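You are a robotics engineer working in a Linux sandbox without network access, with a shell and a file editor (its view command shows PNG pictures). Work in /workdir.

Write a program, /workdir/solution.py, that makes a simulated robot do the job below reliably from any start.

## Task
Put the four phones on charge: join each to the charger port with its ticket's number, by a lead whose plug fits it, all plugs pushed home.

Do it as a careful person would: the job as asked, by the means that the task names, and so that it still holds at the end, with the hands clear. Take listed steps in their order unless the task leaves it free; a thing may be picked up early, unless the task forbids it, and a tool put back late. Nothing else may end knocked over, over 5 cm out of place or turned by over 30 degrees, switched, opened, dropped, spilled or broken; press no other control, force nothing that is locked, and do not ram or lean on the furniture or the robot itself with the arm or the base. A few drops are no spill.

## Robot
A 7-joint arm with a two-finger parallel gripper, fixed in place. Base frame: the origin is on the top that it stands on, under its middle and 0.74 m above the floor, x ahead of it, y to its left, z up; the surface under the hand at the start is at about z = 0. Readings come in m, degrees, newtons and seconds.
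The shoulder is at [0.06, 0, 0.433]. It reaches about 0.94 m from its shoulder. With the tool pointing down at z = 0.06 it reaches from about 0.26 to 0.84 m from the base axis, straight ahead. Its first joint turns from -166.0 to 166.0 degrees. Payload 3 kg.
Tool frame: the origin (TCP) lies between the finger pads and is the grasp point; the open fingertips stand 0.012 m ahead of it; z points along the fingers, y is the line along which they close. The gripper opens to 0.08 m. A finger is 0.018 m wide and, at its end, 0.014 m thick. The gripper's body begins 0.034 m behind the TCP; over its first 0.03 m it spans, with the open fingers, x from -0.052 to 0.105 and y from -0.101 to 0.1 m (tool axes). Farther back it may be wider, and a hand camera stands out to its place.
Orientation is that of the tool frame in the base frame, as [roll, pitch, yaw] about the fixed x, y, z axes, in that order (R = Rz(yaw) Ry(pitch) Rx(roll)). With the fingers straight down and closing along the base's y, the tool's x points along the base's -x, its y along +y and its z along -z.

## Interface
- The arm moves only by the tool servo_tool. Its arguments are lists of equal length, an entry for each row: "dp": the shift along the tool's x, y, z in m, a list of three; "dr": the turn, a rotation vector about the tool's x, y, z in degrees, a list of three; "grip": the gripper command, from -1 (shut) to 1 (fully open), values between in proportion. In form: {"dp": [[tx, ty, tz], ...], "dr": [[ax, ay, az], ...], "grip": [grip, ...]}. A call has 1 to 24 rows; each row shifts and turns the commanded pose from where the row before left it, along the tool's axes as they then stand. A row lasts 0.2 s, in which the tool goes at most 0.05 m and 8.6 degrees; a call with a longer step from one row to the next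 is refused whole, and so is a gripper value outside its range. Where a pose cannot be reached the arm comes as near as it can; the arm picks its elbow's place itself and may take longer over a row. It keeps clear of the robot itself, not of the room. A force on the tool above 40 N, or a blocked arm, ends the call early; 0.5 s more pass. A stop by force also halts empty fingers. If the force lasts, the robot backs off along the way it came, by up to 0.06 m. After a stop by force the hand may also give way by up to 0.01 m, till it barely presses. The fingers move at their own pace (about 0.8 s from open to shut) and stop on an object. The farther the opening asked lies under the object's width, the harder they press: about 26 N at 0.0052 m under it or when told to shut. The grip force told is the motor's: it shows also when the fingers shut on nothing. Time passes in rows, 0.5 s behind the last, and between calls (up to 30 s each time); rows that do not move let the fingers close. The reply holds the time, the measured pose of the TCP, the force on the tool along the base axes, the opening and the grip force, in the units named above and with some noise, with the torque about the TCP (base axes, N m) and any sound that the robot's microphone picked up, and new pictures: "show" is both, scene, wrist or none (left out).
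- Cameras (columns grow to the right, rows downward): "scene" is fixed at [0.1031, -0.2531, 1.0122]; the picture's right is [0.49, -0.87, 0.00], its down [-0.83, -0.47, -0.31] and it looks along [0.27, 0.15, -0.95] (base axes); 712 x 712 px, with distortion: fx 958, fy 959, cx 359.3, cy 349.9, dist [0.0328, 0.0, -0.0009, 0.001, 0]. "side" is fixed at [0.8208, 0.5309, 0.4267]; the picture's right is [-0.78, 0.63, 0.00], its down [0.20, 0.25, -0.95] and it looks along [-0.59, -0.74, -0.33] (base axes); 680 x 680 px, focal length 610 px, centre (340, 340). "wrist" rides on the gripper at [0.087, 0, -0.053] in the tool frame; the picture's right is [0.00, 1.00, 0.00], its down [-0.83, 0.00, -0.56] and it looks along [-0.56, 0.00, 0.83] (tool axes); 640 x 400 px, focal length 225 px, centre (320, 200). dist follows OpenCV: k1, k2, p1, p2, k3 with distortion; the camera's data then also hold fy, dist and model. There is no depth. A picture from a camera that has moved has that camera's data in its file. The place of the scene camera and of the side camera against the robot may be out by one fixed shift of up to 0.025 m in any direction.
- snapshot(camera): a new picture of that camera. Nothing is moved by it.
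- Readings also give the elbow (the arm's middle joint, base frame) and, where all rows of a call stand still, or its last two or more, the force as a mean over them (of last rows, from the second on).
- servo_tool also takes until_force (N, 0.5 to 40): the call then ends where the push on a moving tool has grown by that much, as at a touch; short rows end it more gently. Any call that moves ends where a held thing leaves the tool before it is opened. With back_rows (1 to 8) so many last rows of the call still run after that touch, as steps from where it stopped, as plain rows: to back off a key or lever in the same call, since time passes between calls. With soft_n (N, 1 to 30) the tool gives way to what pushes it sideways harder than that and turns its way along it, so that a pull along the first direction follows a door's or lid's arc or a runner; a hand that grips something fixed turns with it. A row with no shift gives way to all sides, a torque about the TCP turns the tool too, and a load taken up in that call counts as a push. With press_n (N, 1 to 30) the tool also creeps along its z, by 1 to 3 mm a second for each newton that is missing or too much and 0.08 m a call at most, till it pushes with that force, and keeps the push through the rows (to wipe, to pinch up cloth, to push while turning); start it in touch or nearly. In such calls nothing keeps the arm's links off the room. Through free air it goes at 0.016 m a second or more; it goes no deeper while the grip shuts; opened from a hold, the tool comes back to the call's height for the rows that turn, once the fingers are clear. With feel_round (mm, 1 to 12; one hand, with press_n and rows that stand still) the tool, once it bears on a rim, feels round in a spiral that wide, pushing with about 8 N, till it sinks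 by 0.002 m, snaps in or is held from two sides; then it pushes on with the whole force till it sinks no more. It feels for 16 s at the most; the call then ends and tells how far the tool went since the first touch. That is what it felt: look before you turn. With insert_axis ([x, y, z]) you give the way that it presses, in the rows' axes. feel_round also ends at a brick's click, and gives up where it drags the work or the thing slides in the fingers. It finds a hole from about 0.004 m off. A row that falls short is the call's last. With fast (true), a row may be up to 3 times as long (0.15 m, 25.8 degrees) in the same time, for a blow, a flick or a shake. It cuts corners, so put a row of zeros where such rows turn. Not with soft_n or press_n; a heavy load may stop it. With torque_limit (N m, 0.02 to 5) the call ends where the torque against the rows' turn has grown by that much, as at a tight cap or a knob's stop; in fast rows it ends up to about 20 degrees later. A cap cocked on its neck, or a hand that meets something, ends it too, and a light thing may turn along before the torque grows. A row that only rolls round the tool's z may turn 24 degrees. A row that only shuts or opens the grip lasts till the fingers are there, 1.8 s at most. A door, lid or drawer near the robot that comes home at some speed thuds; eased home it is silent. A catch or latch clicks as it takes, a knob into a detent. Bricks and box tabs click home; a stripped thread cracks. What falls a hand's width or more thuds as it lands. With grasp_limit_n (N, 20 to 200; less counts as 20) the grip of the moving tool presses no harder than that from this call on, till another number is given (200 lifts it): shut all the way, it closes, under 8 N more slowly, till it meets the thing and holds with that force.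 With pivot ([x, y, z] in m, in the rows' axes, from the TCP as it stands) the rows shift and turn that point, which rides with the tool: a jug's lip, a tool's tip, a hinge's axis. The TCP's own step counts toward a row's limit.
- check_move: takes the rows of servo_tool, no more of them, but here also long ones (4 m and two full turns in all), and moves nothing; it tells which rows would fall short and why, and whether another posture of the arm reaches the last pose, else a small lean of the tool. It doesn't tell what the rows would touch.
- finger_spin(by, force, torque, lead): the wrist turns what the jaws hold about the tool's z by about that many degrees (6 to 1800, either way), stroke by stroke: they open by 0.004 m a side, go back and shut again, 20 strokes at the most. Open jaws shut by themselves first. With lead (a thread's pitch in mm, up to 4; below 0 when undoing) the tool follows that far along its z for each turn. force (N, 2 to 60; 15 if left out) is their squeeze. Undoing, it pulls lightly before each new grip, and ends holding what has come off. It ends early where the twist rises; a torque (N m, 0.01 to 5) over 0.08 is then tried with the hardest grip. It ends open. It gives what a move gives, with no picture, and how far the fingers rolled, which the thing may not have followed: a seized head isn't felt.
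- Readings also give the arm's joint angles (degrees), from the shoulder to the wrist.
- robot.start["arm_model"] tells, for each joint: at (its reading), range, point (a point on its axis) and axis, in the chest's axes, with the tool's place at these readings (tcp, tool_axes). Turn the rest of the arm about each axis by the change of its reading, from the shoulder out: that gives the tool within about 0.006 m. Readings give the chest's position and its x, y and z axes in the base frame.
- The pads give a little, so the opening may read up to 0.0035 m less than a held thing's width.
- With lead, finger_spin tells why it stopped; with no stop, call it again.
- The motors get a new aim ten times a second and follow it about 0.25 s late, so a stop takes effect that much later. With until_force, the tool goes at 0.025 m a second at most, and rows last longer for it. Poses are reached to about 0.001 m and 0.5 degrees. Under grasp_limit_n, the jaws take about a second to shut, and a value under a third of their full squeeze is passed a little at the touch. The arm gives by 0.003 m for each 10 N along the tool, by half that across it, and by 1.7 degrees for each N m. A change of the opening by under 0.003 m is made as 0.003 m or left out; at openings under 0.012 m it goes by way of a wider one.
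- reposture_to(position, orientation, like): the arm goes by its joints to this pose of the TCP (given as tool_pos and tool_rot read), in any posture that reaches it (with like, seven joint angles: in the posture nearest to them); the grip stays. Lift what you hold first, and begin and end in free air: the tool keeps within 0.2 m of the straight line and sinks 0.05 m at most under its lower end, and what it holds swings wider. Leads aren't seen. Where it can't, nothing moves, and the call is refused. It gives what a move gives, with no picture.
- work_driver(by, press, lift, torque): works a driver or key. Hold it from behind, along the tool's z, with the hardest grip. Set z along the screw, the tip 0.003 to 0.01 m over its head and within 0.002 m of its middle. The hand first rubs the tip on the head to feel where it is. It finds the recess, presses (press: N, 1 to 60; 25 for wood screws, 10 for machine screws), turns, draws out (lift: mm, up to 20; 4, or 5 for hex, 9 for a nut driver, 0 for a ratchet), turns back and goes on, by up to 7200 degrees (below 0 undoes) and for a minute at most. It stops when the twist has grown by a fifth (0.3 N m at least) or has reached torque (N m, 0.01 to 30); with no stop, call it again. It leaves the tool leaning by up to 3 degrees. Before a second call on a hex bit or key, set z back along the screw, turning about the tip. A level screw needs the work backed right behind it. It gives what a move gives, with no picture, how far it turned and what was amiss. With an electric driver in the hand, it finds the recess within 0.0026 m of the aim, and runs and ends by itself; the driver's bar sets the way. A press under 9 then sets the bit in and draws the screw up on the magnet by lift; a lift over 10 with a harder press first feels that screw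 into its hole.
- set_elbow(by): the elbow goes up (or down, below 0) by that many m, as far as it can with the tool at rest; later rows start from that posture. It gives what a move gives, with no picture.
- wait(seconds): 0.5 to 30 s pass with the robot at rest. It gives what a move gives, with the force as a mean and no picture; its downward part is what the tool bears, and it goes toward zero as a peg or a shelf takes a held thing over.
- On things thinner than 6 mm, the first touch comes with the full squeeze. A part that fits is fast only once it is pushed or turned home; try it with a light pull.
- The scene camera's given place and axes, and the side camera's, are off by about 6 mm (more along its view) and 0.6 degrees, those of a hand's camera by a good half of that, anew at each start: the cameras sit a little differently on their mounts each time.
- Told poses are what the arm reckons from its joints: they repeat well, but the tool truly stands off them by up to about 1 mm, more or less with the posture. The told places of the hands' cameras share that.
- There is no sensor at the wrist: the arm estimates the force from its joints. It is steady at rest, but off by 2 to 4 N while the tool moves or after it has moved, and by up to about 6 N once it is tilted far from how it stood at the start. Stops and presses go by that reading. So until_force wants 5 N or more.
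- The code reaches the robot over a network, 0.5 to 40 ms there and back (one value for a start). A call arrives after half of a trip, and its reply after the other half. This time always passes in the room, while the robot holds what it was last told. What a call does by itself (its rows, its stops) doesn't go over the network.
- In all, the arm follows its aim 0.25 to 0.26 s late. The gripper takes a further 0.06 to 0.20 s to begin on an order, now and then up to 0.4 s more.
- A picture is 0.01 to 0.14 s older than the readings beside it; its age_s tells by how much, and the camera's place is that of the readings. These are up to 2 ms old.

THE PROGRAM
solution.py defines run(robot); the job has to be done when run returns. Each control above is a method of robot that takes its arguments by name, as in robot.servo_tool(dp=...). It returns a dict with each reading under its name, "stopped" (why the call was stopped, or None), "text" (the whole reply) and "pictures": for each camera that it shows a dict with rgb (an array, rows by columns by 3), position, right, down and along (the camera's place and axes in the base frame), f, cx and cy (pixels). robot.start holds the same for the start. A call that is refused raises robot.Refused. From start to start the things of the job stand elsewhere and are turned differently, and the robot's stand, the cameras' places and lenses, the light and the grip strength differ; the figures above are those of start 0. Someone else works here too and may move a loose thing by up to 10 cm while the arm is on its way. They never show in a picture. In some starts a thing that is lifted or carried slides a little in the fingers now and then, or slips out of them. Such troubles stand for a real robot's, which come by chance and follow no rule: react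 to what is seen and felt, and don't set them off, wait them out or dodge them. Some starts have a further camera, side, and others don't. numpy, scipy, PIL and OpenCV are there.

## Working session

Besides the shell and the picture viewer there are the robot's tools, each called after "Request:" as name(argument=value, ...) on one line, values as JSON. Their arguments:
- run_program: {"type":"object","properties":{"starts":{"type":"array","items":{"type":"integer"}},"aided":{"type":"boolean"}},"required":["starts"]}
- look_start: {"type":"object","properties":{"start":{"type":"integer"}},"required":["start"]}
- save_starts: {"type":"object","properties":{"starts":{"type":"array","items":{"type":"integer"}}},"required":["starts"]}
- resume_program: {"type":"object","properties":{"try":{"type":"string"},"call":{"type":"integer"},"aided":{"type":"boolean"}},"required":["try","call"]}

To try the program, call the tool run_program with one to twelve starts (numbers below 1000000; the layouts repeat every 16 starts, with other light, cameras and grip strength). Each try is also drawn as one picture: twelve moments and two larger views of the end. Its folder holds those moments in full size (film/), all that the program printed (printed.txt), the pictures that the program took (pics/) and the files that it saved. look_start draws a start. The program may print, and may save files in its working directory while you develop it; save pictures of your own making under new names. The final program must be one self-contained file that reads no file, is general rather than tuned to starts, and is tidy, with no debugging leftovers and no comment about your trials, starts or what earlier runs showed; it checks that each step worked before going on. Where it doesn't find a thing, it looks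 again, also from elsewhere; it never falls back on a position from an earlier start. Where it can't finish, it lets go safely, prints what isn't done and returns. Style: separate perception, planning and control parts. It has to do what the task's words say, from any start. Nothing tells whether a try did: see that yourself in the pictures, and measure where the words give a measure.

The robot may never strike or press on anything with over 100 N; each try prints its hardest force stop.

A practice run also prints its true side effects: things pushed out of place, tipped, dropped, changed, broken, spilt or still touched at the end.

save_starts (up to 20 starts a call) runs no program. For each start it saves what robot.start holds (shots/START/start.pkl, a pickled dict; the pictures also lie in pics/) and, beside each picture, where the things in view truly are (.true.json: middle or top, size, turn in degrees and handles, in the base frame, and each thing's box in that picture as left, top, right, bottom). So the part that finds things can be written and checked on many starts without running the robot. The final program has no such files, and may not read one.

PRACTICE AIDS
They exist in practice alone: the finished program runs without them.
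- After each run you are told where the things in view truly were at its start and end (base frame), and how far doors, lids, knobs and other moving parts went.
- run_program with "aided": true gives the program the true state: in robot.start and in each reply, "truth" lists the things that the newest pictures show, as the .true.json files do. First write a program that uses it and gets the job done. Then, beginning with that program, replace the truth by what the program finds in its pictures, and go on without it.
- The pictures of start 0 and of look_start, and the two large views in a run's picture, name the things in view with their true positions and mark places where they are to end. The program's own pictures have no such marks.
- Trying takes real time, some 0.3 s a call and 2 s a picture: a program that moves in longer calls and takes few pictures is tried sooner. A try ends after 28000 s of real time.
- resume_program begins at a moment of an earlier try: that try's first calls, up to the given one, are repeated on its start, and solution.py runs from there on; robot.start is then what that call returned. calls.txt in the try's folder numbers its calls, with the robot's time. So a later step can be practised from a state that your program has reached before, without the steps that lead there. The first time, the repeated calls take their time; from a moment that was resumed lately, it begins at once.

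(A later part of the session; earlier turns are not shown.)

Request:
run_program(starts=[112,128,110,113,105,102,106,109,101,103,104,99], aided=true)

```text
start 112: the program ran to its end; ended at 416 s after 313 calls; force stops 1, the hardest at 40 N; side effects: none; picture: runs/026_start112/film.png
truly, at the start (base frame, m): black charging lead middle [0.655, -0.286, 0.002]; black wide plug middle [0.534, -0.306, 0.004], turned 112.0 degrees; black round plug middle [0.553, -0.359, 0.004], turned 112.0 degrees; white charging lead middle [0.533, -0.089, 0.003]; white wide plug middle [0.467, -0.193, 0.004], turned 159.0 degrees; white flat plug middle [0.52, -0.21, 0.004], turned 159.0 degrees; grey charging lead middle [0.528, -0.054, 0.003]; grey wide plug middle [0.434, -0.148, 0.005], turned 122.0 degrees; grey round plug middle [0.416, -0.084, 0.004], turned 130.0 degrees; orange charging lead middle [0.289, 0.096, 0.002]; orange wide plug middle [0.265, -0.024, 0.004], turned 155.0 degrees; orange flat plug middle [0.214, 0.001, 0.004], turned 155.0 degrees
truly, at the end (base frame, m): black charging lead middle [0.478, -0.177, 0.018]; black wide plug middle [0.38, -0.244, 0.039], turned 135.0 degrees; black round plug middle [0.426, -0.293, 0.035], turned 135.0 degrees; white charging lead middle [0.466, -0.184, 0.017]; white wide plug middle [0.332, -0.195, 0.039], turned 135.0 degrees; white flat plug middle [0.484, -0.346, 0.035], turned 135.0 degrees; grey charging lead middle [0.379, -0.082, 0.017]; grey wide plug middle [0.308, -0.171, 0.039], turned 135.0 degrees; grey round plug middle [0.259, -0.126, 0.035], turned 135.0 degrees; orange charging lead middle [0.357, -0.068, 0.019]; orange wide plug middle [0.356, -0.219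, 0.039], turned 135.0 degrees; orange flat plug middle [0.206, -0.068, 0.035], turned 135.0 degrees; black customer phone middle [0.426, -0.403, 0.035], turned 135.0 degrees; blue customer phone middle [0.38, -0.339, 0.035], turned 135.0 degrees; red customer phone middle [0.213, -0.172, 0.035], turned 135.0 degrees
All four phones are joined to their ports.

start 128: the program ran to its end; ended at 1392 s after 1018 calls; force stops 1, the hardest at 40 N; side effects: none; picture: runs/026_start128/film.png
truly, at the start (base frame, m): black charging lead middle [0.655, -0.286, 0.002]; black wide plug middle [0.534, -0.306, 0.004], turned 112.0 degrees; black round plug middle [0.553, -0.359, 0.004], turned 112.0 degrees; white charging lead middle [0.533, -0.089, 0.003]; white wide plug middle [0.467, -0.193, 0.004], turned 159.0 degrees; white flat plug middle [0.52, -0.21, 0.004], turned 159.0 degrees; grey charging lead middle [0.528, -0.054, 0.003]; grey wide plug middle [0.434, -0.148, 0.005], turned 122.0 degrees; grey round plug middle [0.416, -0.084, 0.004], turned 130.0 degrees; orange charging lead middle [0.289, 0.096, 0.002]; orange wide plug middle [0.265, -0.024, 0.004], turned 155.0 degrees; orange flat plug middle [0.214, 0.001, 0.004], turned 155.0 degrees
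truly, at the end (base frame, m): black charging lead middle [0.49, -0.187, 0.018]; black wide plug middle [0.38, -0.244, 0.039], turned 135.0 degrees; black round plug middle [0.426, -0.293, 0.035], turned 135.0 degrees; white charging lead middle [0.454, -0.182, 0.017]; white wide plug middle [0.332, -0.195, 0.039], turned 135.0 degrees; white flat plug middle [0.484, -0.346, 0.035], turned 135.0 degrees; grey charging lead middle [0.425, -0.042, 0.014]; grey wide plug middle [0.458, -0.008, 0.008], turned 117.0 degrees; grey round plug middle [0.26, -0.126, 0.035], turned 134.0 degrees; orange charging lead middle [0.357, -0.069, 0.017]; orange wide plug middle [0.356, -0.219, 0.039], turned 135.0 degrees; orange flat plug middle [0.205, -0.067, 0.035], turned 135.0 degrees; blue customer phone middle [0.38, -0.339, 0.035], turned 135.0 degrees; black customer phone middle [0.426, -0.404, 0.035], turned 135.0 degrees; red customer phone middle [0.213, -0.172, 0.035], turned 134.0 degrees; white customer phone middle [0.148, -0.125, 0.035], turned 135.0 degrees
Not done: no plug is home in port 4.

start 110: the program ran to its end; ended at 364 s after 279 calls; force stops 0; side effects: none; picture: runs/026_start110/film.png
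truly, at the start (base frame, m): black charging lead middle [0.668, -0.437, 0.002]; black wide plug middle [0.545, -0.432, 0.004], turned 101.0 degrees; black round plug middle [0.553, -0.487, 0.004], turned 101.0 degrees; white charging lead middle [0.537, -0.149, 0.002]; white wide plug middle [0.431, -0.212, 0.004], turned 134.0 degrees; white flat plug middle [0.471, -0.252, 0.004], turned 134.0 degrees; grey charging lead middle [0.357, -0.052, 0.003]; grey wide plug middle [0.289, -0.153, 0.004], turned 134.0 degrees; grey round plug middle [0.248, -0.115, 0.004], turned 134.0 degrees; orange charging lead middle [0.424, -0.021, 0.002]; orange wide plug middle [0.362, -0.128, 0.004], turned 136.0 degrees; orange flat plug middle [0.323, -0.088, 0.004], turned 136.0 degrees
truly, at the end (base frame, m): black charging lead middle [0.479, -0.248, 0.018]; black wide plug middle [0.38, -0.314, 0.039], turned 135.0 degrees; black round plug middle [0.426, -0.363, 0.035], turned 135.0 degrees; white charging lead middle [0.483, -0.264, 0.017]; white wide plug middle [0.332, -0.266, 0.039], turned 135.0 degrees; white flat plug middle [0.484, -0.417, 0.035], turned 135.0 degrees; grey charging lead middle [0.372, -0.141, 0.017]; grey wide plug middle [0.308, -0.242, 0.039], turned 135.0 degrees; grey round plug middle [0.259, -0.197, 0.035], turned 135.0 degrees; orange charging lead middle [0.356, -0.137, 0.018]; orange wide plug middle [0.356, -0.29, 0.039], turned 135.0 degrees; orange flat plug middle [0.205, -0.138, 0.035], turned 135.0 degrees; black customer phone middle [0.426, -0.474, 0.035], turned 135.0 degrees; blue customer phone middle [0.379, -0.409, 0.035], turned 135.0 degrees; red customer phone middle [0.213, -0.243, 0.035], turned 135.0 degrees
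All four phones are joined to their ports.

start 113: the program ran to its end; ended at 564 s after 408 calls; force stops 0; side effects: none; picture: runs/026_start113/film.png
truly, at the start (base frame, m): black charging lead middle [0.578, 0.412, 0.002]; black wide plug middle [0.573, 0.289, 0.004], turned -169.0 degrees; black round plug middle [0.629, 0.298, 0.004], turned -169.0 degrees; white charging lead middle [0.415, 0.368, 0.004]; white wide plug middle [0.444, 0.245, 0.005], turned -158.0 degrees; white flat plug middle [0.488, 0.275, 0.004], turned -155.0 degrees; grey charging lead middle [0.418, 0.305, 0.002]; grey wide plug middle [0.392, 0.186, 0.004], turned 154.0 degrees; grey round plug middle [0.339, 0.206, 0.004], turned 157.0 degrees; orange charging lead middle [0.229, 0.306, 0.002]; orange wide plug middle [0.222, 0.183, 0.004], turned 164.0 degrees; orange flat plug middle [0.168, 0.2, 0.004], turned 164.0 degrees; white customer phone middle [0.243, 0.066, 0.035], turned 180.0 degrees; red customer phone middle [0.322, 0.079, 0.035], turned 180.0 degrees
truly, at the end (base frame, m): black charging lead middle [0.51, 0.263, 0.018]; black wide plug middle [0.491, 0.147, 0.039], turned -180.0 degrees; black round plug middle [0.558, 0.144, 0.035], turned 180.0 degrees; white charging lead middle [0.529, 0.254, 0.017]; white wide plug middle [0.423, 0.147, 0.039], turned 180.0 degrees; white flat plug middle [0.637, 0.147, 0.035], turned -180.0 degrees; grey charging lead middle [0.372, 0.262, 0.017]; grey wide plug middle [0.389, 0.147, 0.039], turned 180.0 degrees; grey round plug middle [0.323, 0.144, 0.035], turned 180.0 degrees; orange charging lead middle [0.347, 0.254, 0.018]; orange wide plug middle [0.457, 0.147, 0.039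], turned -180.0 degrees; orange flat plug middle [0.243, 0.147, 0.035], turned 180.0 degrees; black customer phone middle [0.637, 0.066, 0.035], turned -180.0 degrees; blue customer phone middle [0.558, 0.079, 0.035], turned 180.0 degrees; red customer phone middle [0.322, 0.079, 0.035], turned 180.0 degrees
All four phones are joined to their ports.

start 105: the program ran to its end; ended at 1322 s after 992 calls; force stops 1, the hardest at 47 N; side effects: none; picture: runs/026_start105/film.png
truly, at the start (base frame, m): black charging lead middle [0.668, 0.078, 0.002]; black wide plug middle [0.704, -0.04, 0.004], turned -150.0 degrees; black round plug middle [0.753, -0.014, 0.004], turned -150.0 degrees; white charging lead middle [0.471, 0.14, 0.002]; white wide plug middle [0.461, 0.018, 0.004], turned -173.0 degrees; white flat plug middle [0.516, 0.027, 0.004], turned -171.0 degrees; grey charging lead middle [0.446, 0.144, 0.002]; grey wide plug middle [0.416, 0.025, 0.004], turned 154.0 degrees; grey round plug middle [0.365, 0.048, 0.004], turned 153.0 degrees; orange charging lead middle [0.204, 0.097, 0.002]; orange wide plug middle [0.231, -0.023, 0.004], turned 179.0 degrees; orange flat plug middle [0.175, -0.021, 0.004], turned 179.0 degrees
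truly, at the end (base frame, m): black charging lead middle [0.52, 0.059, 0.013]; black wide plug middle [0.491, -0.053, 0.038], turned -180.0 degrees; black round plug middle [0.559, -0.056, 0.035], turned 180.0 degrees; white charging lead middle [0.531, 0.054, 0.017]; white wide plug middle [0.423, -0.053, 0.039], turned 180.0 degrees; white flat plug middle [0.637, -0.053, 0.035], turned -180.0 degrees; grey charging lead middle [0.37, 0.063, 0.018]; grey wide plug middle [0.389, -0.053, 0.039], turned 180.0 degrees; grey round plug middle [0.322, -0.056, 0.035], turned -180.0 degrees; orange charging lead middle [0.409, 0.134, 0.013]; orange wide plug middle [0.457, -0.053, 0.039], turned -179.0 degrees; orange flat plug middle [0.294, 0.155, 0.01], turned 134.0 degrees; blue customer phone middle [0.559, -0.121, 0.035], turned -180.0 degrees; black customer phone middle [0.637, -0.134, 0.035], turned -180.0 degrees; red customer phone middle [0.322, -0.121, 0.035], turned -180.0 degrees; white customer phone middle [0.243, -0.134, 0.035], turned -180.0 degrees
Not done: no plug is home in the phone with ticket 2.

start 102: the program ran to its end; ended at 476 s after 352 calls; force stops 0; side effects: none; picture: runs/026_start102/film.png
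truly, at the start (base frame, m): black charging lead middle [0.52, 0.319, 0.004]; black wide plug middle [0.545, 0.19, 0.005], turned -153.0 degrees; black round plug middle [0.597, 0.229, 0.004], turned -161.0 degrees; white charging lead middle [0.495, 0.286, 0.003]; white wide plug middle [0.402, 0.205, 0.004], turned 146.0 degrees; white flat plug middle [0.448, 0.174, 0.004], turned 145.0 degrees; grey charging lead middle [0.318, 0.304, 0.002]; grey wide plug middle [0.344, 0.184, 0.004], turned 179.0 degrees; grey round plug middle [0.288, 0.183, 0.004], turned 179.0 degrees; orange charging lead middle [0.153, 0.356, 0.002]; orange wide plug middle [0.213, 0.248, 0.004], turned -164.0 degrees; orange flat plug middle [0.159, 0.234, 0.004], turned -164.0 degrees
truly, at the end (base frame, m): black charging lead middle [0.459, 0.212, 0.017]; black wide plug middle [0.441, 0.097, 0.039], turned -180.0 degrees; black round plug middle [0.508, 0.094, 0.035], turned 180.0 degrees; white charging lead middle [0.479, 0.204, 0.018]; white wide plug middle [0.373, 0.097, 0.039], turned 180.0 degrees; white flat plug middle [0.587, 0.097, 0.035], turned -180.0 degrees; grey charging lead middle [0.325, 0.211, 0.017]; grey wide plug middle [0.339, 0.097, 0.039], turned 180.0 degrees; grey round plug middle [0.273, 0.094, 0.035], turned 180.0 degrees; orange charging lead middle [0.29, 0.203, 0.019]; orange wide plug middle [0.407, 0.097, 0.039], turned -180.0 degrees; orange flat plug middle [0.194, 0.098, 0.035], turned 179.0 degrees; black customer phone middle [0.587, 0.016, 0.035], turned -180.0 degrees; blue customer phone middle [0.507, 0.029, 0.035], turned 180.0 degrees; red customer phone middle [0.272, 0.029, 0.035], turned 180.0 degrees
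All four phones are joined to their ports.

start 106: the program ran to its end; ended at 558 s after 425 calls; force stops 0; side effects: none; picture: runs/026_start106/film.png
truly, at the start (base frame, m): black charging lead middle [0.578, -0.152, 0.002]; black wide plug middle [0.529, -0.265, 0.005], turned 170.0 degrees; black round plug middle [0.584, -0.278, 0.004], turned 170.0 degrees; white charging lead middle [0.531, -0.183, 0.003]; white wide plug middle [0.432, -0.242, 0.004], turned 144.0 degrees; white flat plug middle [0.464, -0.292, 0.004], turned 135.0 degrees; grey charging lead middle [0.363, -0.079, 0.003]; grey wide plug middle [0.256, -0.137, 0.004], turned 105.0 degrees; grey round plug middle [0.239, -0.084, 0.004], turned 105.0 degrees; orange charging lead middle [0.451, 0.051, -0.002]; orange wide plug middle [0.375, -0.045, 0.004], turned 129.0 degrees; orange flat plug middle [0.341, 0.0, 0.004], turned 129.0 degrees
truly, at the end (base frame, m): black charging lead middle [0.451, -0.22, 0.017]; black wide plug middle [0.345, -0.279, 0.039], turned 135.0 degrees; black round plug middle [0.39, -0.328, 0.035], turned 135.0 degrees; white charging lead middle [0.447, -0.229, 0.017]; white wide plug middle [0.297, -0.231, 0.039], turned 135.0 degrees; white flat plug middle [0.449, -0.381, 0.035], turned 135.0 degrees; grey charging lead middle [0.342, -0.115, 0.017]; grey wide plug middle [0.273, -0.207, 0.039], turned 135.0 degrees; grey round plug middle [0.223, -0.161, 0.035], turned 135.0 degrees; orange charging lead middle [0.315, -0.097, 0.019]; orange wide plug middle [0.321, -0.254, 0.039], turned 136.0 degrees; orange flat plug middle [0.17, -0.103, 0.035], turned 135.0 degrees; black customer phone middle [0.391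, -0.439, 0.035], turned 135.0 degrees; blue customer phone middle [0.344, -0.374, 0.035], turned 135.0 degrees; red customer phone middle [0.177, -0.207, 0.035], turned 135.0 degrees
All four phones are joined to their ports.

start 109: the program ran to its end; ended at 730 s after 538 calls; force stops 0; side effects: none; picture: runs/026_start109/film.png
truly, at the start (base frame, m): black charging lead middle [0.637, 0.441, 0.0]; black wide plug middle [0.602, 0.323, 0.004], turned 176.0 degrees; black round plug middle [0.658, 0.317, 0.004], turned 176.0 degrees; white charging lead middle [0.489, 0.313, 0.002]; white wide plug middle [0.516, 0.193, 0.004], turned -154.0 degrees; white flat plug middle [0.565, 0.219, 0.004], turned -154.0 degrees; grey charging lead middle [0.449, 0.357, 0.003]; grey wide plug middle [0.442, 0.235, 0.004], turned 166.0 degrees; grey round plug middle [0.386, 0.247, 0.004], turned 165.0 degrees; orange charging lead middle [0.123, 0.293, 0.002]; orange wide plug middle [0.216, 0.212, 0.004], turned -144.0 degrees; orange flat plug middle [0.169, 0.18, 0.004], turned -144.0 degrees
truly, at the end (base frame, m): black charging lead middle [0.528, 0.264, 0.018]; black wide plug middle [0.491, 0.147, 0.039], turned 180.0 degrees; black round plug middle [0.558, 0.144, 0.035], turned -180.0 degrees; white charging lead middle [0.528, 0.254, 0.016]; white wide plug middle [0.423, 0.147, 0.038], turned 180.0 degrees; white flat plug middle [0.637, 0.147, 0.035], turned -180.0 degrees; grey charging lead middle [0.354, 0.263, 0.015]; grey wide plug middle [0.389, 0.147, 0.039], turned -180.0 degrees; grey round plug middle [0.322, 0.144, 0.035], turned 180.0 degrees; orange charging lead middle [0.343, 0.253, 0.018]; orange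 wide plug middle [0.457, 0.147, 0.039], turned -180.0 degrees; orange flat plug middle [0.242, 0.147, 0.035], turned -180.0 degrees; black customer phone middle [0.637, 0.066, 0.035], turned -180.0 degrees; blue customer phone middle [0.558, 0.079, 0.035], turned -180.0 degrees; red customer phone middle [0.322, 0.079, 0.035], turned 180.0 degrees
All four phones are joined to their ports.

start 101: the program ran to its end; ended at 622 s after 466 calls; force stops 1, the hardest at 40 N; side effects: none; picture: runs/026_start101/film.png
truly, at the start (base frame, m): black charging lead middle [0.558, 0.118, 0.003]; black wide plug middle [0.584, -0.002, 0.004], turned -155.0 degrees; black round plug middle [0.635, 0.02, 0.004], turned -154.0 degrees; white charging lead middle [0.526, 0.15, 0.003]; white wide plug middle [0.438, 0.068, 0.004], turned 152.0 degrees; white flat plug middle [0.488, 0.031, 0.004], turned 146.0 degrees; grey charging lead middle [0.287, 0.101, 0.002]; grey wide plug middle [0.313, -0.018, 0.004], turned 178.0 degrees; grey round plug middle [0.257, -0.022, 0.004], turned 179.0 degrees; orange charging lead middle [0.275, 0.161, 0.003]; orange wide plug middle [0.3, 0.042, 0.004], turned -175.0 degrees; orange flat plug middle [0.245, 0.042, 0.004], turned 178.0 degrees; red customer phone middle [0.322, -0.121, 0.035], turned 180.0 degrees; blue customer phone middle [0.558, -0.121, 0.035], turned 180.0 degrees
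truly, at the end (base frame, m): black charging lead middle [0.535, 0.063, 0.015]; black wide plug middle [0.491, -0.053, 0.039], turned 180.0 degrees; black round plug middle [0.558, -0.056, 0.035], turned 180.0 degrees; white charging lead middle [0.535, 0.053, 0.017]; white wide plug middle [0.423, -0.053, 0.039], turned 180.0 degrees; white flat plug middle [0.636, -0.052, 0.036], turned -179.0 degrees; grey charging lead middle [0.375, 0.061, 0.017]; grey wide plug middle [0.389, -0.053, 0.039], turned 180.0 degrees; grey round plug middle [0.322, -0.056, 0.035], turned -180.0 degrees; orange charging lead middle [0.346, 0.054, 0.019]; orange wide plug middle [0.457, -0.053, 0.039], turned -180.0 degrees; orange flat plug middle [0.243, -0.053, 0.035], turned -180.0 degrees; black customer phone middle [0.636, -0.134, 0.035], turned -180.0 degrees; blue customer phone middle [0.558, -0.121, 0.035], turned 180.0 degrees; red customer phone middle [0.322, -0.121, 0.035], turned -180.0 degrees
All four phones are joined to their ports.

start 103: the program ran to its end; ended at 409 s after 322 calls; force stops 0; side effects: none; picture: runs/026_start103/film.png
truly, at the start (base frame, m): black charging lead middle [0.71, 0.314, 0.002]; black wide plug middle [0.677, 0.196, 0.004], turned 178.0 degrees; black round plug middle [0.733, 0.191, 0.004], turned 178.0 degrees; white charging lead middle [0.516, 0.332, 0.002]; white wide plug middle [0.444, 0.233, 0.004], turned 157.0 degrees; white flat plug middle [0.495, 0.212, 0.004], turned 157.0 degrees; grey charging lead middle [0.35, 0.38, 0.002]; grey wide plug middle [0.393, 0.264, 0.004], turned -173.0 degrees; grey round plug middle [0.337, 0.255, 0.004], turned -173.0 degrees; orange charging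 lead middle [0.262, 0.424, 0.002]; orange wide plug middle [0.274, 0.302, 0.004], turned 173.0 degrees; orange flat plug middle [0.219, 0.31, 0.004], turned 173.0 degrees; red customer phone middle [0.322, 0.079, 0.035], turned 180.0 degrees; white customer phone middle [0.243, 0.066, 0.035], turned 180.0 degrees
truly, at the end (base frame, m): black charging lead middle [0.513, 0.263, 0.018]; black wide plug middle [0.491, 0.147, 0.039], turned -180.0 degrees; black round plug middle [0.558, 0.144, 0.035], turned 180.0 degrees; white charging lead middle [0.528, 0.254, 0.017]; white wide plug middle [0.423, 0.147, 0.039], turned 180.0 degrees; white flat plug middle [0.637, 0.147, 0.035], turned -180.0 degrees; grey charging lead middle [0.364, 0.263, 0.016]; grey wide plug middle [0.389, 0.147, 0.039], turned -180.0 degrees; grey round plug middle [0.323, 0.144, 0.035], turned 180.0 degrees; orange charging lead middle [0.347, 0.255, 0.019]; orange wide plug middle [0.457, 0.147, 0.039], turned -180.0 degrees; orange flat plug middle [0.242, 0.148, 0.035], turned -179.0 degrees; black customer phone middle [0.637, 0.066, 0.035], turned -180.0 degrees; blue customer phone middle [0.558, 0.079, 0.035], turned -180.0 degrees; red customer phone middle [0.323, 0.079, 0.035], turned 180.0 degrees
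All four phones are joined to their ports.

start 104: the program ran to its end; ended at 556 s after 401 calls; force stops 0; side effects: none; picture: runs/026_start104/film.png
truly, at the start (base frame, m): black charging lead middle [0.611, -0.215, 0.002]; black wide plug middle [0.535, -0.311, 0.004], turned 155.0 degrees; black round plug middle [0.584, -0.338, 0.004], turned 155.0 degrees; white charging lead middle [0.54, -0.105, 0.002]; white wide plug middle [0.417, -0.109, 0.004], turned 105.0 degrees; white flat plug middle [0.433, -0.163, 0.004], turned 105.0 degrees; grey charging lead middle [0.408, 0.044, 0.002]; grey wide plug middle [0.378, -0.075, 0.004], turned 152.0 degrees; grey round plug middle [0.327, -0.051, 0.004], turned 152.0 degrees; orange charging lead middle [0.271, 0.149, 0.002]; orange wide plug middle [0.246, 0.028, 0.004], turned 155.0 degrees; orange flat plug middle [0.196, 0.053, 0.004], turned 155.0 degrees; red customer phone middle [0.213, -0.172, 0.035], turned 135.0 degrees
truly, at the end (base frame, m): black charging lead middle [0.488, -0.185, 0.017]; black wide plug middle [0.38, -0.244, 0.039], turned 135.0 degrees; black round plug middle [0.426, -0.293, 0.035], turned 135.0 degrees; white charging lead middle [0.482, -0.193, 0.018]; white wide plug middle [0.332, -0.196, 0.039], turned 135.0 degrees; white flat plug middle [0.484, -0.346, 0.035], turned 135.0 degrees; grey charging lead middle [0.363, -0.061, 0.016]; grey wide plug middle [0.308, -0.171, 0.039], turned 135.0 degrees; grey round plug middle [0.259, -0.126, 0.035], turned 135.0 degrees; orange charging lead middle [0.355, -0.065, 0.019]; orange wide plug middle [0.356, -0.22, 0.039], turned 135.0 degrees; orange flat plug middle [0.206, -0.068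, 0.035], turned 135.0 degrees; black customer phone middle [0.426, -0.404, 0.035], turned 135.0 degrees; blue customer phone middle [0.38, -0.339, 0.035], turned 135.0 degrees; red customer phone middle [0.213, -0.172, 0.035], turned 135.0 degrees
All four phones are joined to their ports.

start 99: the program ran to its end; ended at 852 s after 644 calls; force stops 0; side effects: none; picture: runs/026_start99/film.png
truly, at the start (base frame, m): black charging lead middle [0.617, 0.203, 0.002]; black wide plug middle [0.661, 0.088, 0.004], turned -146.0 degrees; black round plug middle [0.709, 0.117, 0.004], turned -146.0 degrees; white charging lead middle [0.429, 0.323, 0.002]; white wide plug middle [0.406, 0.202, 0.004], turned -177.0 degrees; white flat plug middle [0.462, 0.206, 0.004], turned -177.0 degrees; grey charging lead middle [0.327, 0.284, 0.003]; grey wide plug middle [0.304, 0.163, 0.004], turned 156.0 degrees; grey round plug middle [0.252, 0.184, 0.004], turned 156.0 degrees; orange charging lead middle [0.32, 0.349, 0.002]; orange wide plug middle [0.302, 0.227, 0.004], turned 158.0 degrees; orange flat plug middle [0.25, 0.249, 0.004], turned 158.0 degrees; blue customer phone middle [0.508, 0.029, 0.035], turned 180.0 degrees; black customer phone middle [0.587, 0.016, 0.035], turned 180.0 degrees; red customer phone middle [0.272, 0.029, 0.035], turned 180.0 degrees; white customer phone middle [0.193, 0.016, 0.035], turned 180.0 degrees
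truly, at the end (base frame, m): black charging lead middle [0.468, 0.212, 0.013]; black wide plug middle [0.441, 0.097, 0.038], turned -179.0 degrees; black round plug middle [0.508, 0.094, 0.035], turned 180.0 degrees; white charging lead middle [0.481, 0.204, 0.018]; white wide plug middle [0.373, 0.097, 0.039], turned 180.0 degrees; white flat plug middle [0.588, 0.097, 0.035], turned 180.0 degrees; grey charging lead middle [0.322, 0.21, 0.015]; grey wide plug middle [0.339, 0.097, 0.039], turned 180.0 degrees; grey round plug middle [0.272, 0.094, 0.035], turned -180.0 degrees; orange charging lead middle [0.277, 0.192, 0.019]; orange wide plug middle [0.407, 0.097, 0.039], turned -180.0 degrees; orange flat plug middle [0.194, 0.098, 0.035], turned 178.0 degrees; black customer phone middle [0.587, 0.016, 0.035], turned 180.0 degrees; blue customer phone middle [0.508, 0.029, 0.035], turned 180.0 degrees; red customer phone middle [0.273, 0.029, 0.035], turned -180.0 degrees
All four phones are joined to their ports.
```

```bash
cd /workdir; ls; ls runs | tail -30; wc -l src/*.py; python3 sm.py 026_start128 026_start105
```

```text
ba1.py
ba2.py
build.py
camlib.py
core.py
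cv.py
data.py
dbg
dev.py
devlog.py
ed.py
hp.py
hr.py
ins.py
jam.py
jn.py
m3.py
mont.py
pics
resume_state.py
rs.py
runs
shots
sm.py
solution.py
src
src_v10
src_v13
src_v14
src_v18
src_v23
start0
t1.py
t10.py
t11.py
t12.py
t13.py
t14.py
t15.py
t16.py
t17.py
t18.py
t19.py
t2.py
t20.py
t21.py
t22.py
t23.py
t24.py
t25.py
t26.py
t27.py
t28.py
t29.py
t3.py
t30.py
t31.py
t32.py
t33.py
t34.py
t35.py
t36.py
t37.py
t38.py
t39.py
t4.py
t40.py
t41.py
t42.py
t43.py
t44.py
t5.py
t6.py
t7.py
t8.py
t9.py
tp.py
tr.py
truthlib.py
vw.py
vw2.py
x1.py
x10.py
x11.py
x2.py
x3.py
x4.py
x5.py
x6.py
x7.py
x8.py
x9.py
xbase.py
022_start72
022_start73
022_start74
022_start79
022_start83
023_start84
023_start86
023_start89
023_start90
024_start91
024_start92
024_start93
024_start94
024_start95
024_start96
024_start97
024_start98
025_start96
026_start101
026_start102
026_start103
026_start104
026_start105
026_start106
026_start109
026_start110
026_start112
026_start113
026_start128
026_start99
  136 src/a_geometry.py
   73 src/b_camera.py
  192 src/c_rack.py
  231 src/d_plugs.py
  458 src/e_plan.py
  106 src/g_arm.py
  589 src/h_job.py
 1785 total
== 026_start128
 roll_for [phone 2] = -22.0000
29 t20 wide[14, -6]: (0.4684, -0.1926 -111,q0.97)
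32 t33 wide[11, -4]: PARK(round,[11, -4]) (0.4192, -0.0821 -140,q0.96) take[8,h-140,at -16]=0.0010 LAY_DOWN
49 t59 wide[11, -4]: (0.4347, -0.1489 -151,q0.98) take[8,h-151,at -16]=0.0008 in=True untwist
77 t90 round[11, -4]: (0.338, -0.0708 -134,q0.92) take[8,h-134,at -16]=0.0011 in=True untwist
105 t136 wide[14, -6]: (0.4661, -0.1933 -92,q0.97) take[8,h-92,at -16]=0.0012 in=True
132 t177 wide[10, -12]: (0.2656, -0.0239 -115,q0.99) take[8,h-115,at -16]=0.0008 in=True
159 t220 flat[10, -12]: (0.2167, -0.0039 -172,q0.99) take[32,h-172,at -19]=0.0010 in=True
183 t263 flat[10, -12]: out in=False LAY_DOWN
229 t322 flat[10, -12]: (0.3648, -0.1189 -139,q0.89) FLATTEN=False take[8,h-167,at -16]=0.0011 !!SOUND(242 carry pop) in=True review=False
270 t367 wide[11, -4]: out=None
277 t374 flat[10, -12]: out in=True untwist
299 t407 wide[11, -4]: (0.3932, -0.1227 -80,q0.84) TOW take[6,h-61,along 10]=-0.0003
321 t448 wide[11, -4]: (0.3898, -0.1464 -87,q0.88) TOW PARK(flat,[14, -6]) (0.5205, -0.2115 -93,q0.98) take[8,h-93,at -16]=0.0011 LAY_DOWN
347 t479 wide[11, -4]: (0.391, -0.1446 -86,q0.86) TOW PARK(flat,[14, -6]) (0.5377, -0.2343 -109,q0.97) take[8,h-109,at -16]=0.0011 LAY_DOWN
370 t507 wide[11, -4]: (0.3917, -0.1442 -86,q0.87) TOW TOW
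385 t518 wide[11, -4]: (0.3918, -0.1439 -86,q0.86) TOW TOW take[-12,h101,along 14]=0.0000
410 t556 wide[7, -5]: untwist (0.5348, -0.3062 -158,q0.98) take[8,h-158,at -16]=0.0010 in=True
438 t591 flat[14, -6]: (0.5371, -0.2348 -104,q0.98) take[8,h-104,at -16]=0.0010 in=True
468 t634 round[7, -5]: (0.5528, -0.3562 -104,q0.97) take[8,h-104,at -16]=0.0014 in=True
492 t673 wide[11, -4]: (0.3994, -0.1307 -57,q0.89) TOW take[6,h-83,along 10]=0.0005 !!SOUND(514 tow pop) review=False
535 t727 wide[10, -12]: out=None
542 t734 flat[10, -12]: out=None
549 t746 wide[10, -12]: untwist (0.3972, -0.1352 -93,q0.94) TOW take[6,h-93,along 8]=0.0000
573 t791 wide[10, -12]: (0.3959, -0.1816 -117,q0.94) TOW take[6,h-116,along 6]=0.0000
591 t817 wide[10, -12]: (0.4363, -0.1333 -117,q0.96) take[8,h-131,at -24M]=0.0000 LAY_DOWN
608 t841 wide[10, -12]: untwist (0.5219, -0.0623 -114,q0.99) take[8,h-114,at -16]=0.0008 in=True
650 t895 flat[10, -12]: out LAY_DOWN
662 t921 flat[10, -12]: PARK(wide,[11, -4]) (0.3894, -0.0903 -160,q0.95) take[8,h-160,at -16]=0.0006 LAY_DOWN
679 t944 flat[10, -12]: (0.2864, -0.0023 -171,q0.99) FLATTEN
688 t957 wide[11, -4]: untwist (0.372, -0.0796 -145,q0.97) take[8,h-145,at -16]=0.0011 LAY_DOWN
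707 t982 wide[11, -4]: (0.362, -0.0803 -141,q0.97) FLATTEN
722 t1000 wide[11, -4]: untwist (0.3677, -0.0878 -152,q0.89) !!FORCE(733 take) take[8,h-152,at -16]=0.0015 LAY_DOWN
741 t1025 wide[11, -4]: (0.3677, -0.0766 -146,q0.96) FLATTEN
752 t1039 wide[11, -4]: untwist (0.3645, -0.0792 -148,q0.96) take[8,h-148,at -16]=0.0009 LAY_DOWN
771 t1064 wide[11, -4]: (0.429, -0.1085 -109,q0.86) FLATTEN
786 t1083 wide[11, -4]: untwist (0.4314, -0.109 -106,q0.83) take[8,h-106,at -34]=0.0001 roll -34.0 in=False LAY_DOWN
840 t1151 flat[10, -12]: (0.3001, -0.0109 163,q0.99) take[8,h163,at -16]=0.0009 in=True
864 t1182 flat[10, -12]: out in=True untwist
886 t1217 flat[14, -6]: (0.5671, -0.2842 -85,q0.98) take[8,h-85,at -16]=0.0010 in=True
910 t1258 wide[11, -4]: (0.4598, -0.1843 -179,q0.95) FLATTEN
919 t1271 wide[11, -4]: (0.4593, -0.185 -178,q0.95) take[8,h-178,at -34]=0.0001 roll -14.0 in=False LAY_DOWN
954 t1315 wide[11, -4]: (0.5165, -0.0794 -130,q0.96) FLATTEN
963 t1327 wide[11, -4]: (0.5163, -0.0823 -132,q0.96) take[8,h-132,at -16]=0.0011 roll -20.0 in=False LAY_DOWN untwist review=True
== 026_start105
 roll_for [phone 2] = -22.0000
29 t19 wide[11, -4]: (0.4164, 0.0266 -117,q0.98) take[20,h-117,at -17]=0.0017 roll -13.0 in=False
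74 t82 wide[11, -4]: untwist out=None
82 t94 wide[14, -6]: (0.461, 0.0143 -81,q0.98) take[20,h-81,at -17]=0.0008 in=True
109 t124 wide[11, -4]: (0.3903, -0.014 -101,q0.98) take[32,h-101,at -19]=0.0010 roll -3.0 in=False LAY_DOWN
176 t219 wide[11, -4]: (0.3812, 0.0001 -98,q0.99) FLATTEN=False take[20,h-98,at -17]=0.0010 in=True
203 t248 wide[6, -4]: PARK(flat,[14, -6]) (0.5182, 0.0283 -87,q0.97) take[20,h-87,at -17]=0.0011 LAY_DOWN
220 t279 wide[6, -4]: (0.7045, -0.0383 -60,q0.98) take[8,h-60,at -34]=0.0000 in=True
247 t309 round[6, -4]: (0.7525, -0.0099 -52,q0.98) take[8,h-52,at -16]=0.0007 in=True
274 t350 wide[11, -13]: PARK(round,[11, -4]) (0.3648, 0.0538 -105,q0.97) take[8,h-105,at -16]=0.0010 LAY_DOWN
291 t379 wide[11, -13]: (0.2312, -0.021 -91,q0.98) TOW take[6,h-133,along 6]=0.0000
313 t411 wide[11, -13]: untwist (0.2565, 0.0159 -129,q0.99) take[8,h-129,at -16]=0.0008 in=True
345 t452 flat[11, -13]: (0.1756, -0.0211 -132,q0.97) TOW !!FORCE(356 tow) take[25,h-139,along 10]=None
370 t478 flat[11, -13]: (0.1755, -0.0213 -132,q0.97) TOW TOW take[6,h-137,along 16]=0.0000
408 t517 flat[11, -13]: untwist (0.2789, -0.0052 -152,q0.98) take[8,h-124,at -5M]=0.0000 LAY_DOWN
426 t544 flat[11, -13]: untwist (0.2842, 0.054 -114,q0.99) take[8,h-114,at -16]=0.0009 in=True
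451 t578 flat[11, -13]: out in=False LAY_DOWN
507 t654 flat[11, -13]: (0.5589, 0.0677 -44,q0.94) FLATTEN
521 t674 flat[11, -13]: untwist (0.5633, 0.0654 -41,q0.94) !!FORCE(532 take) take[8,h-41,at -16M]=0.0034 LAY_DOWN
540 t698 flat[11, -13]: (0.5165, 0.018 -64,q0.99) take[8,h-64,at -16M]=0.0005 LAY_DOWN
558 t719 flat[11, -13]: (0.4104, 0.063 -78,q0.96) take[8,h-78,at -34]=0.0001 roll -6.0 in=False LAY_DOWN
611 t793 flat[11, -13]: !!SOUND(612 untwist thud) untwist (0.478, 0.0385 -82,q0.77) FLATTEN
627 t817 flat[11, -13]: untwist (0.4789, 0.0331 -80,q0.80) take[8,h-80,at -34M]=0.0003 LAY_DOWN
646 t841 flat[11, -13]: !!SOUND(654 find thud) (0.2843, 0.1623 134,q0.97) take[8,h134,at -16]=0.0007 LAY_DOWN
674 t884 flat[11, -13]: (0.2857, 0.1165 -165,q0.99) FLATTEN !!FORCE(684 flatten)
684 t898 flat[11, -13]: (0.2826, 0.1148 -169,q0.99) take[8,h-169,at -16]=0.0010 in=False LAY_DOWN
736 t973 flat[11, -13]: untwist (0.2908, 0.0384 -126,q0.98) FLATTEN
746 t991 flat[11, -13]: untwist (0.2883, 0.0351 -128,q0.99) take[8,h-128,at -16]=0.0010 in=False LAY_DOWN
799 t1070 flat[11, -13]: untwist (0.2821, -0.0085 -122,q0.98) FLATTEN
809 t1088 flat[11, -13]: untwist (0.2812, -0.0103 -126,q0.99) take[8,h-98,at -16]=0.0011 None LAY_DOWN
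833 t1122 flat[11, -13]: untwist (0.2807, -0.0193 -136,q0.98) FLATTEN
843 t1140 flat[11, -13]: untwist (0.281, -0.0199 -137,q0.99) take[8,h-95,at -16M]=0.0001 LAY_DOWN
861 t1169 flat[14, -6]: (0.6142, 0.0262 -65,q0.98) take[8,h-65,at -16]=0.0007 in=True
888 t1200 round[11, -4]: PARK(flat,[11, -13]) (0.3621, 0.0522 -109,q0.98) take[8,h-109,at -16]=0.0007 LAY_DOWN
905 t1231 round[11, -4]: (0.3303, 0.0252 -86,q0.93) take[8,h-86,at -16]=0.0013 in=True untwist review=False
945 t1271 round[6, -4]: LAY_DOWN out=None
957 t1286 round[6, -4]: (0.551, 0.0229 -96,q0.98) take[8,h-96,at -16]=0.0010 in=True review=True
```

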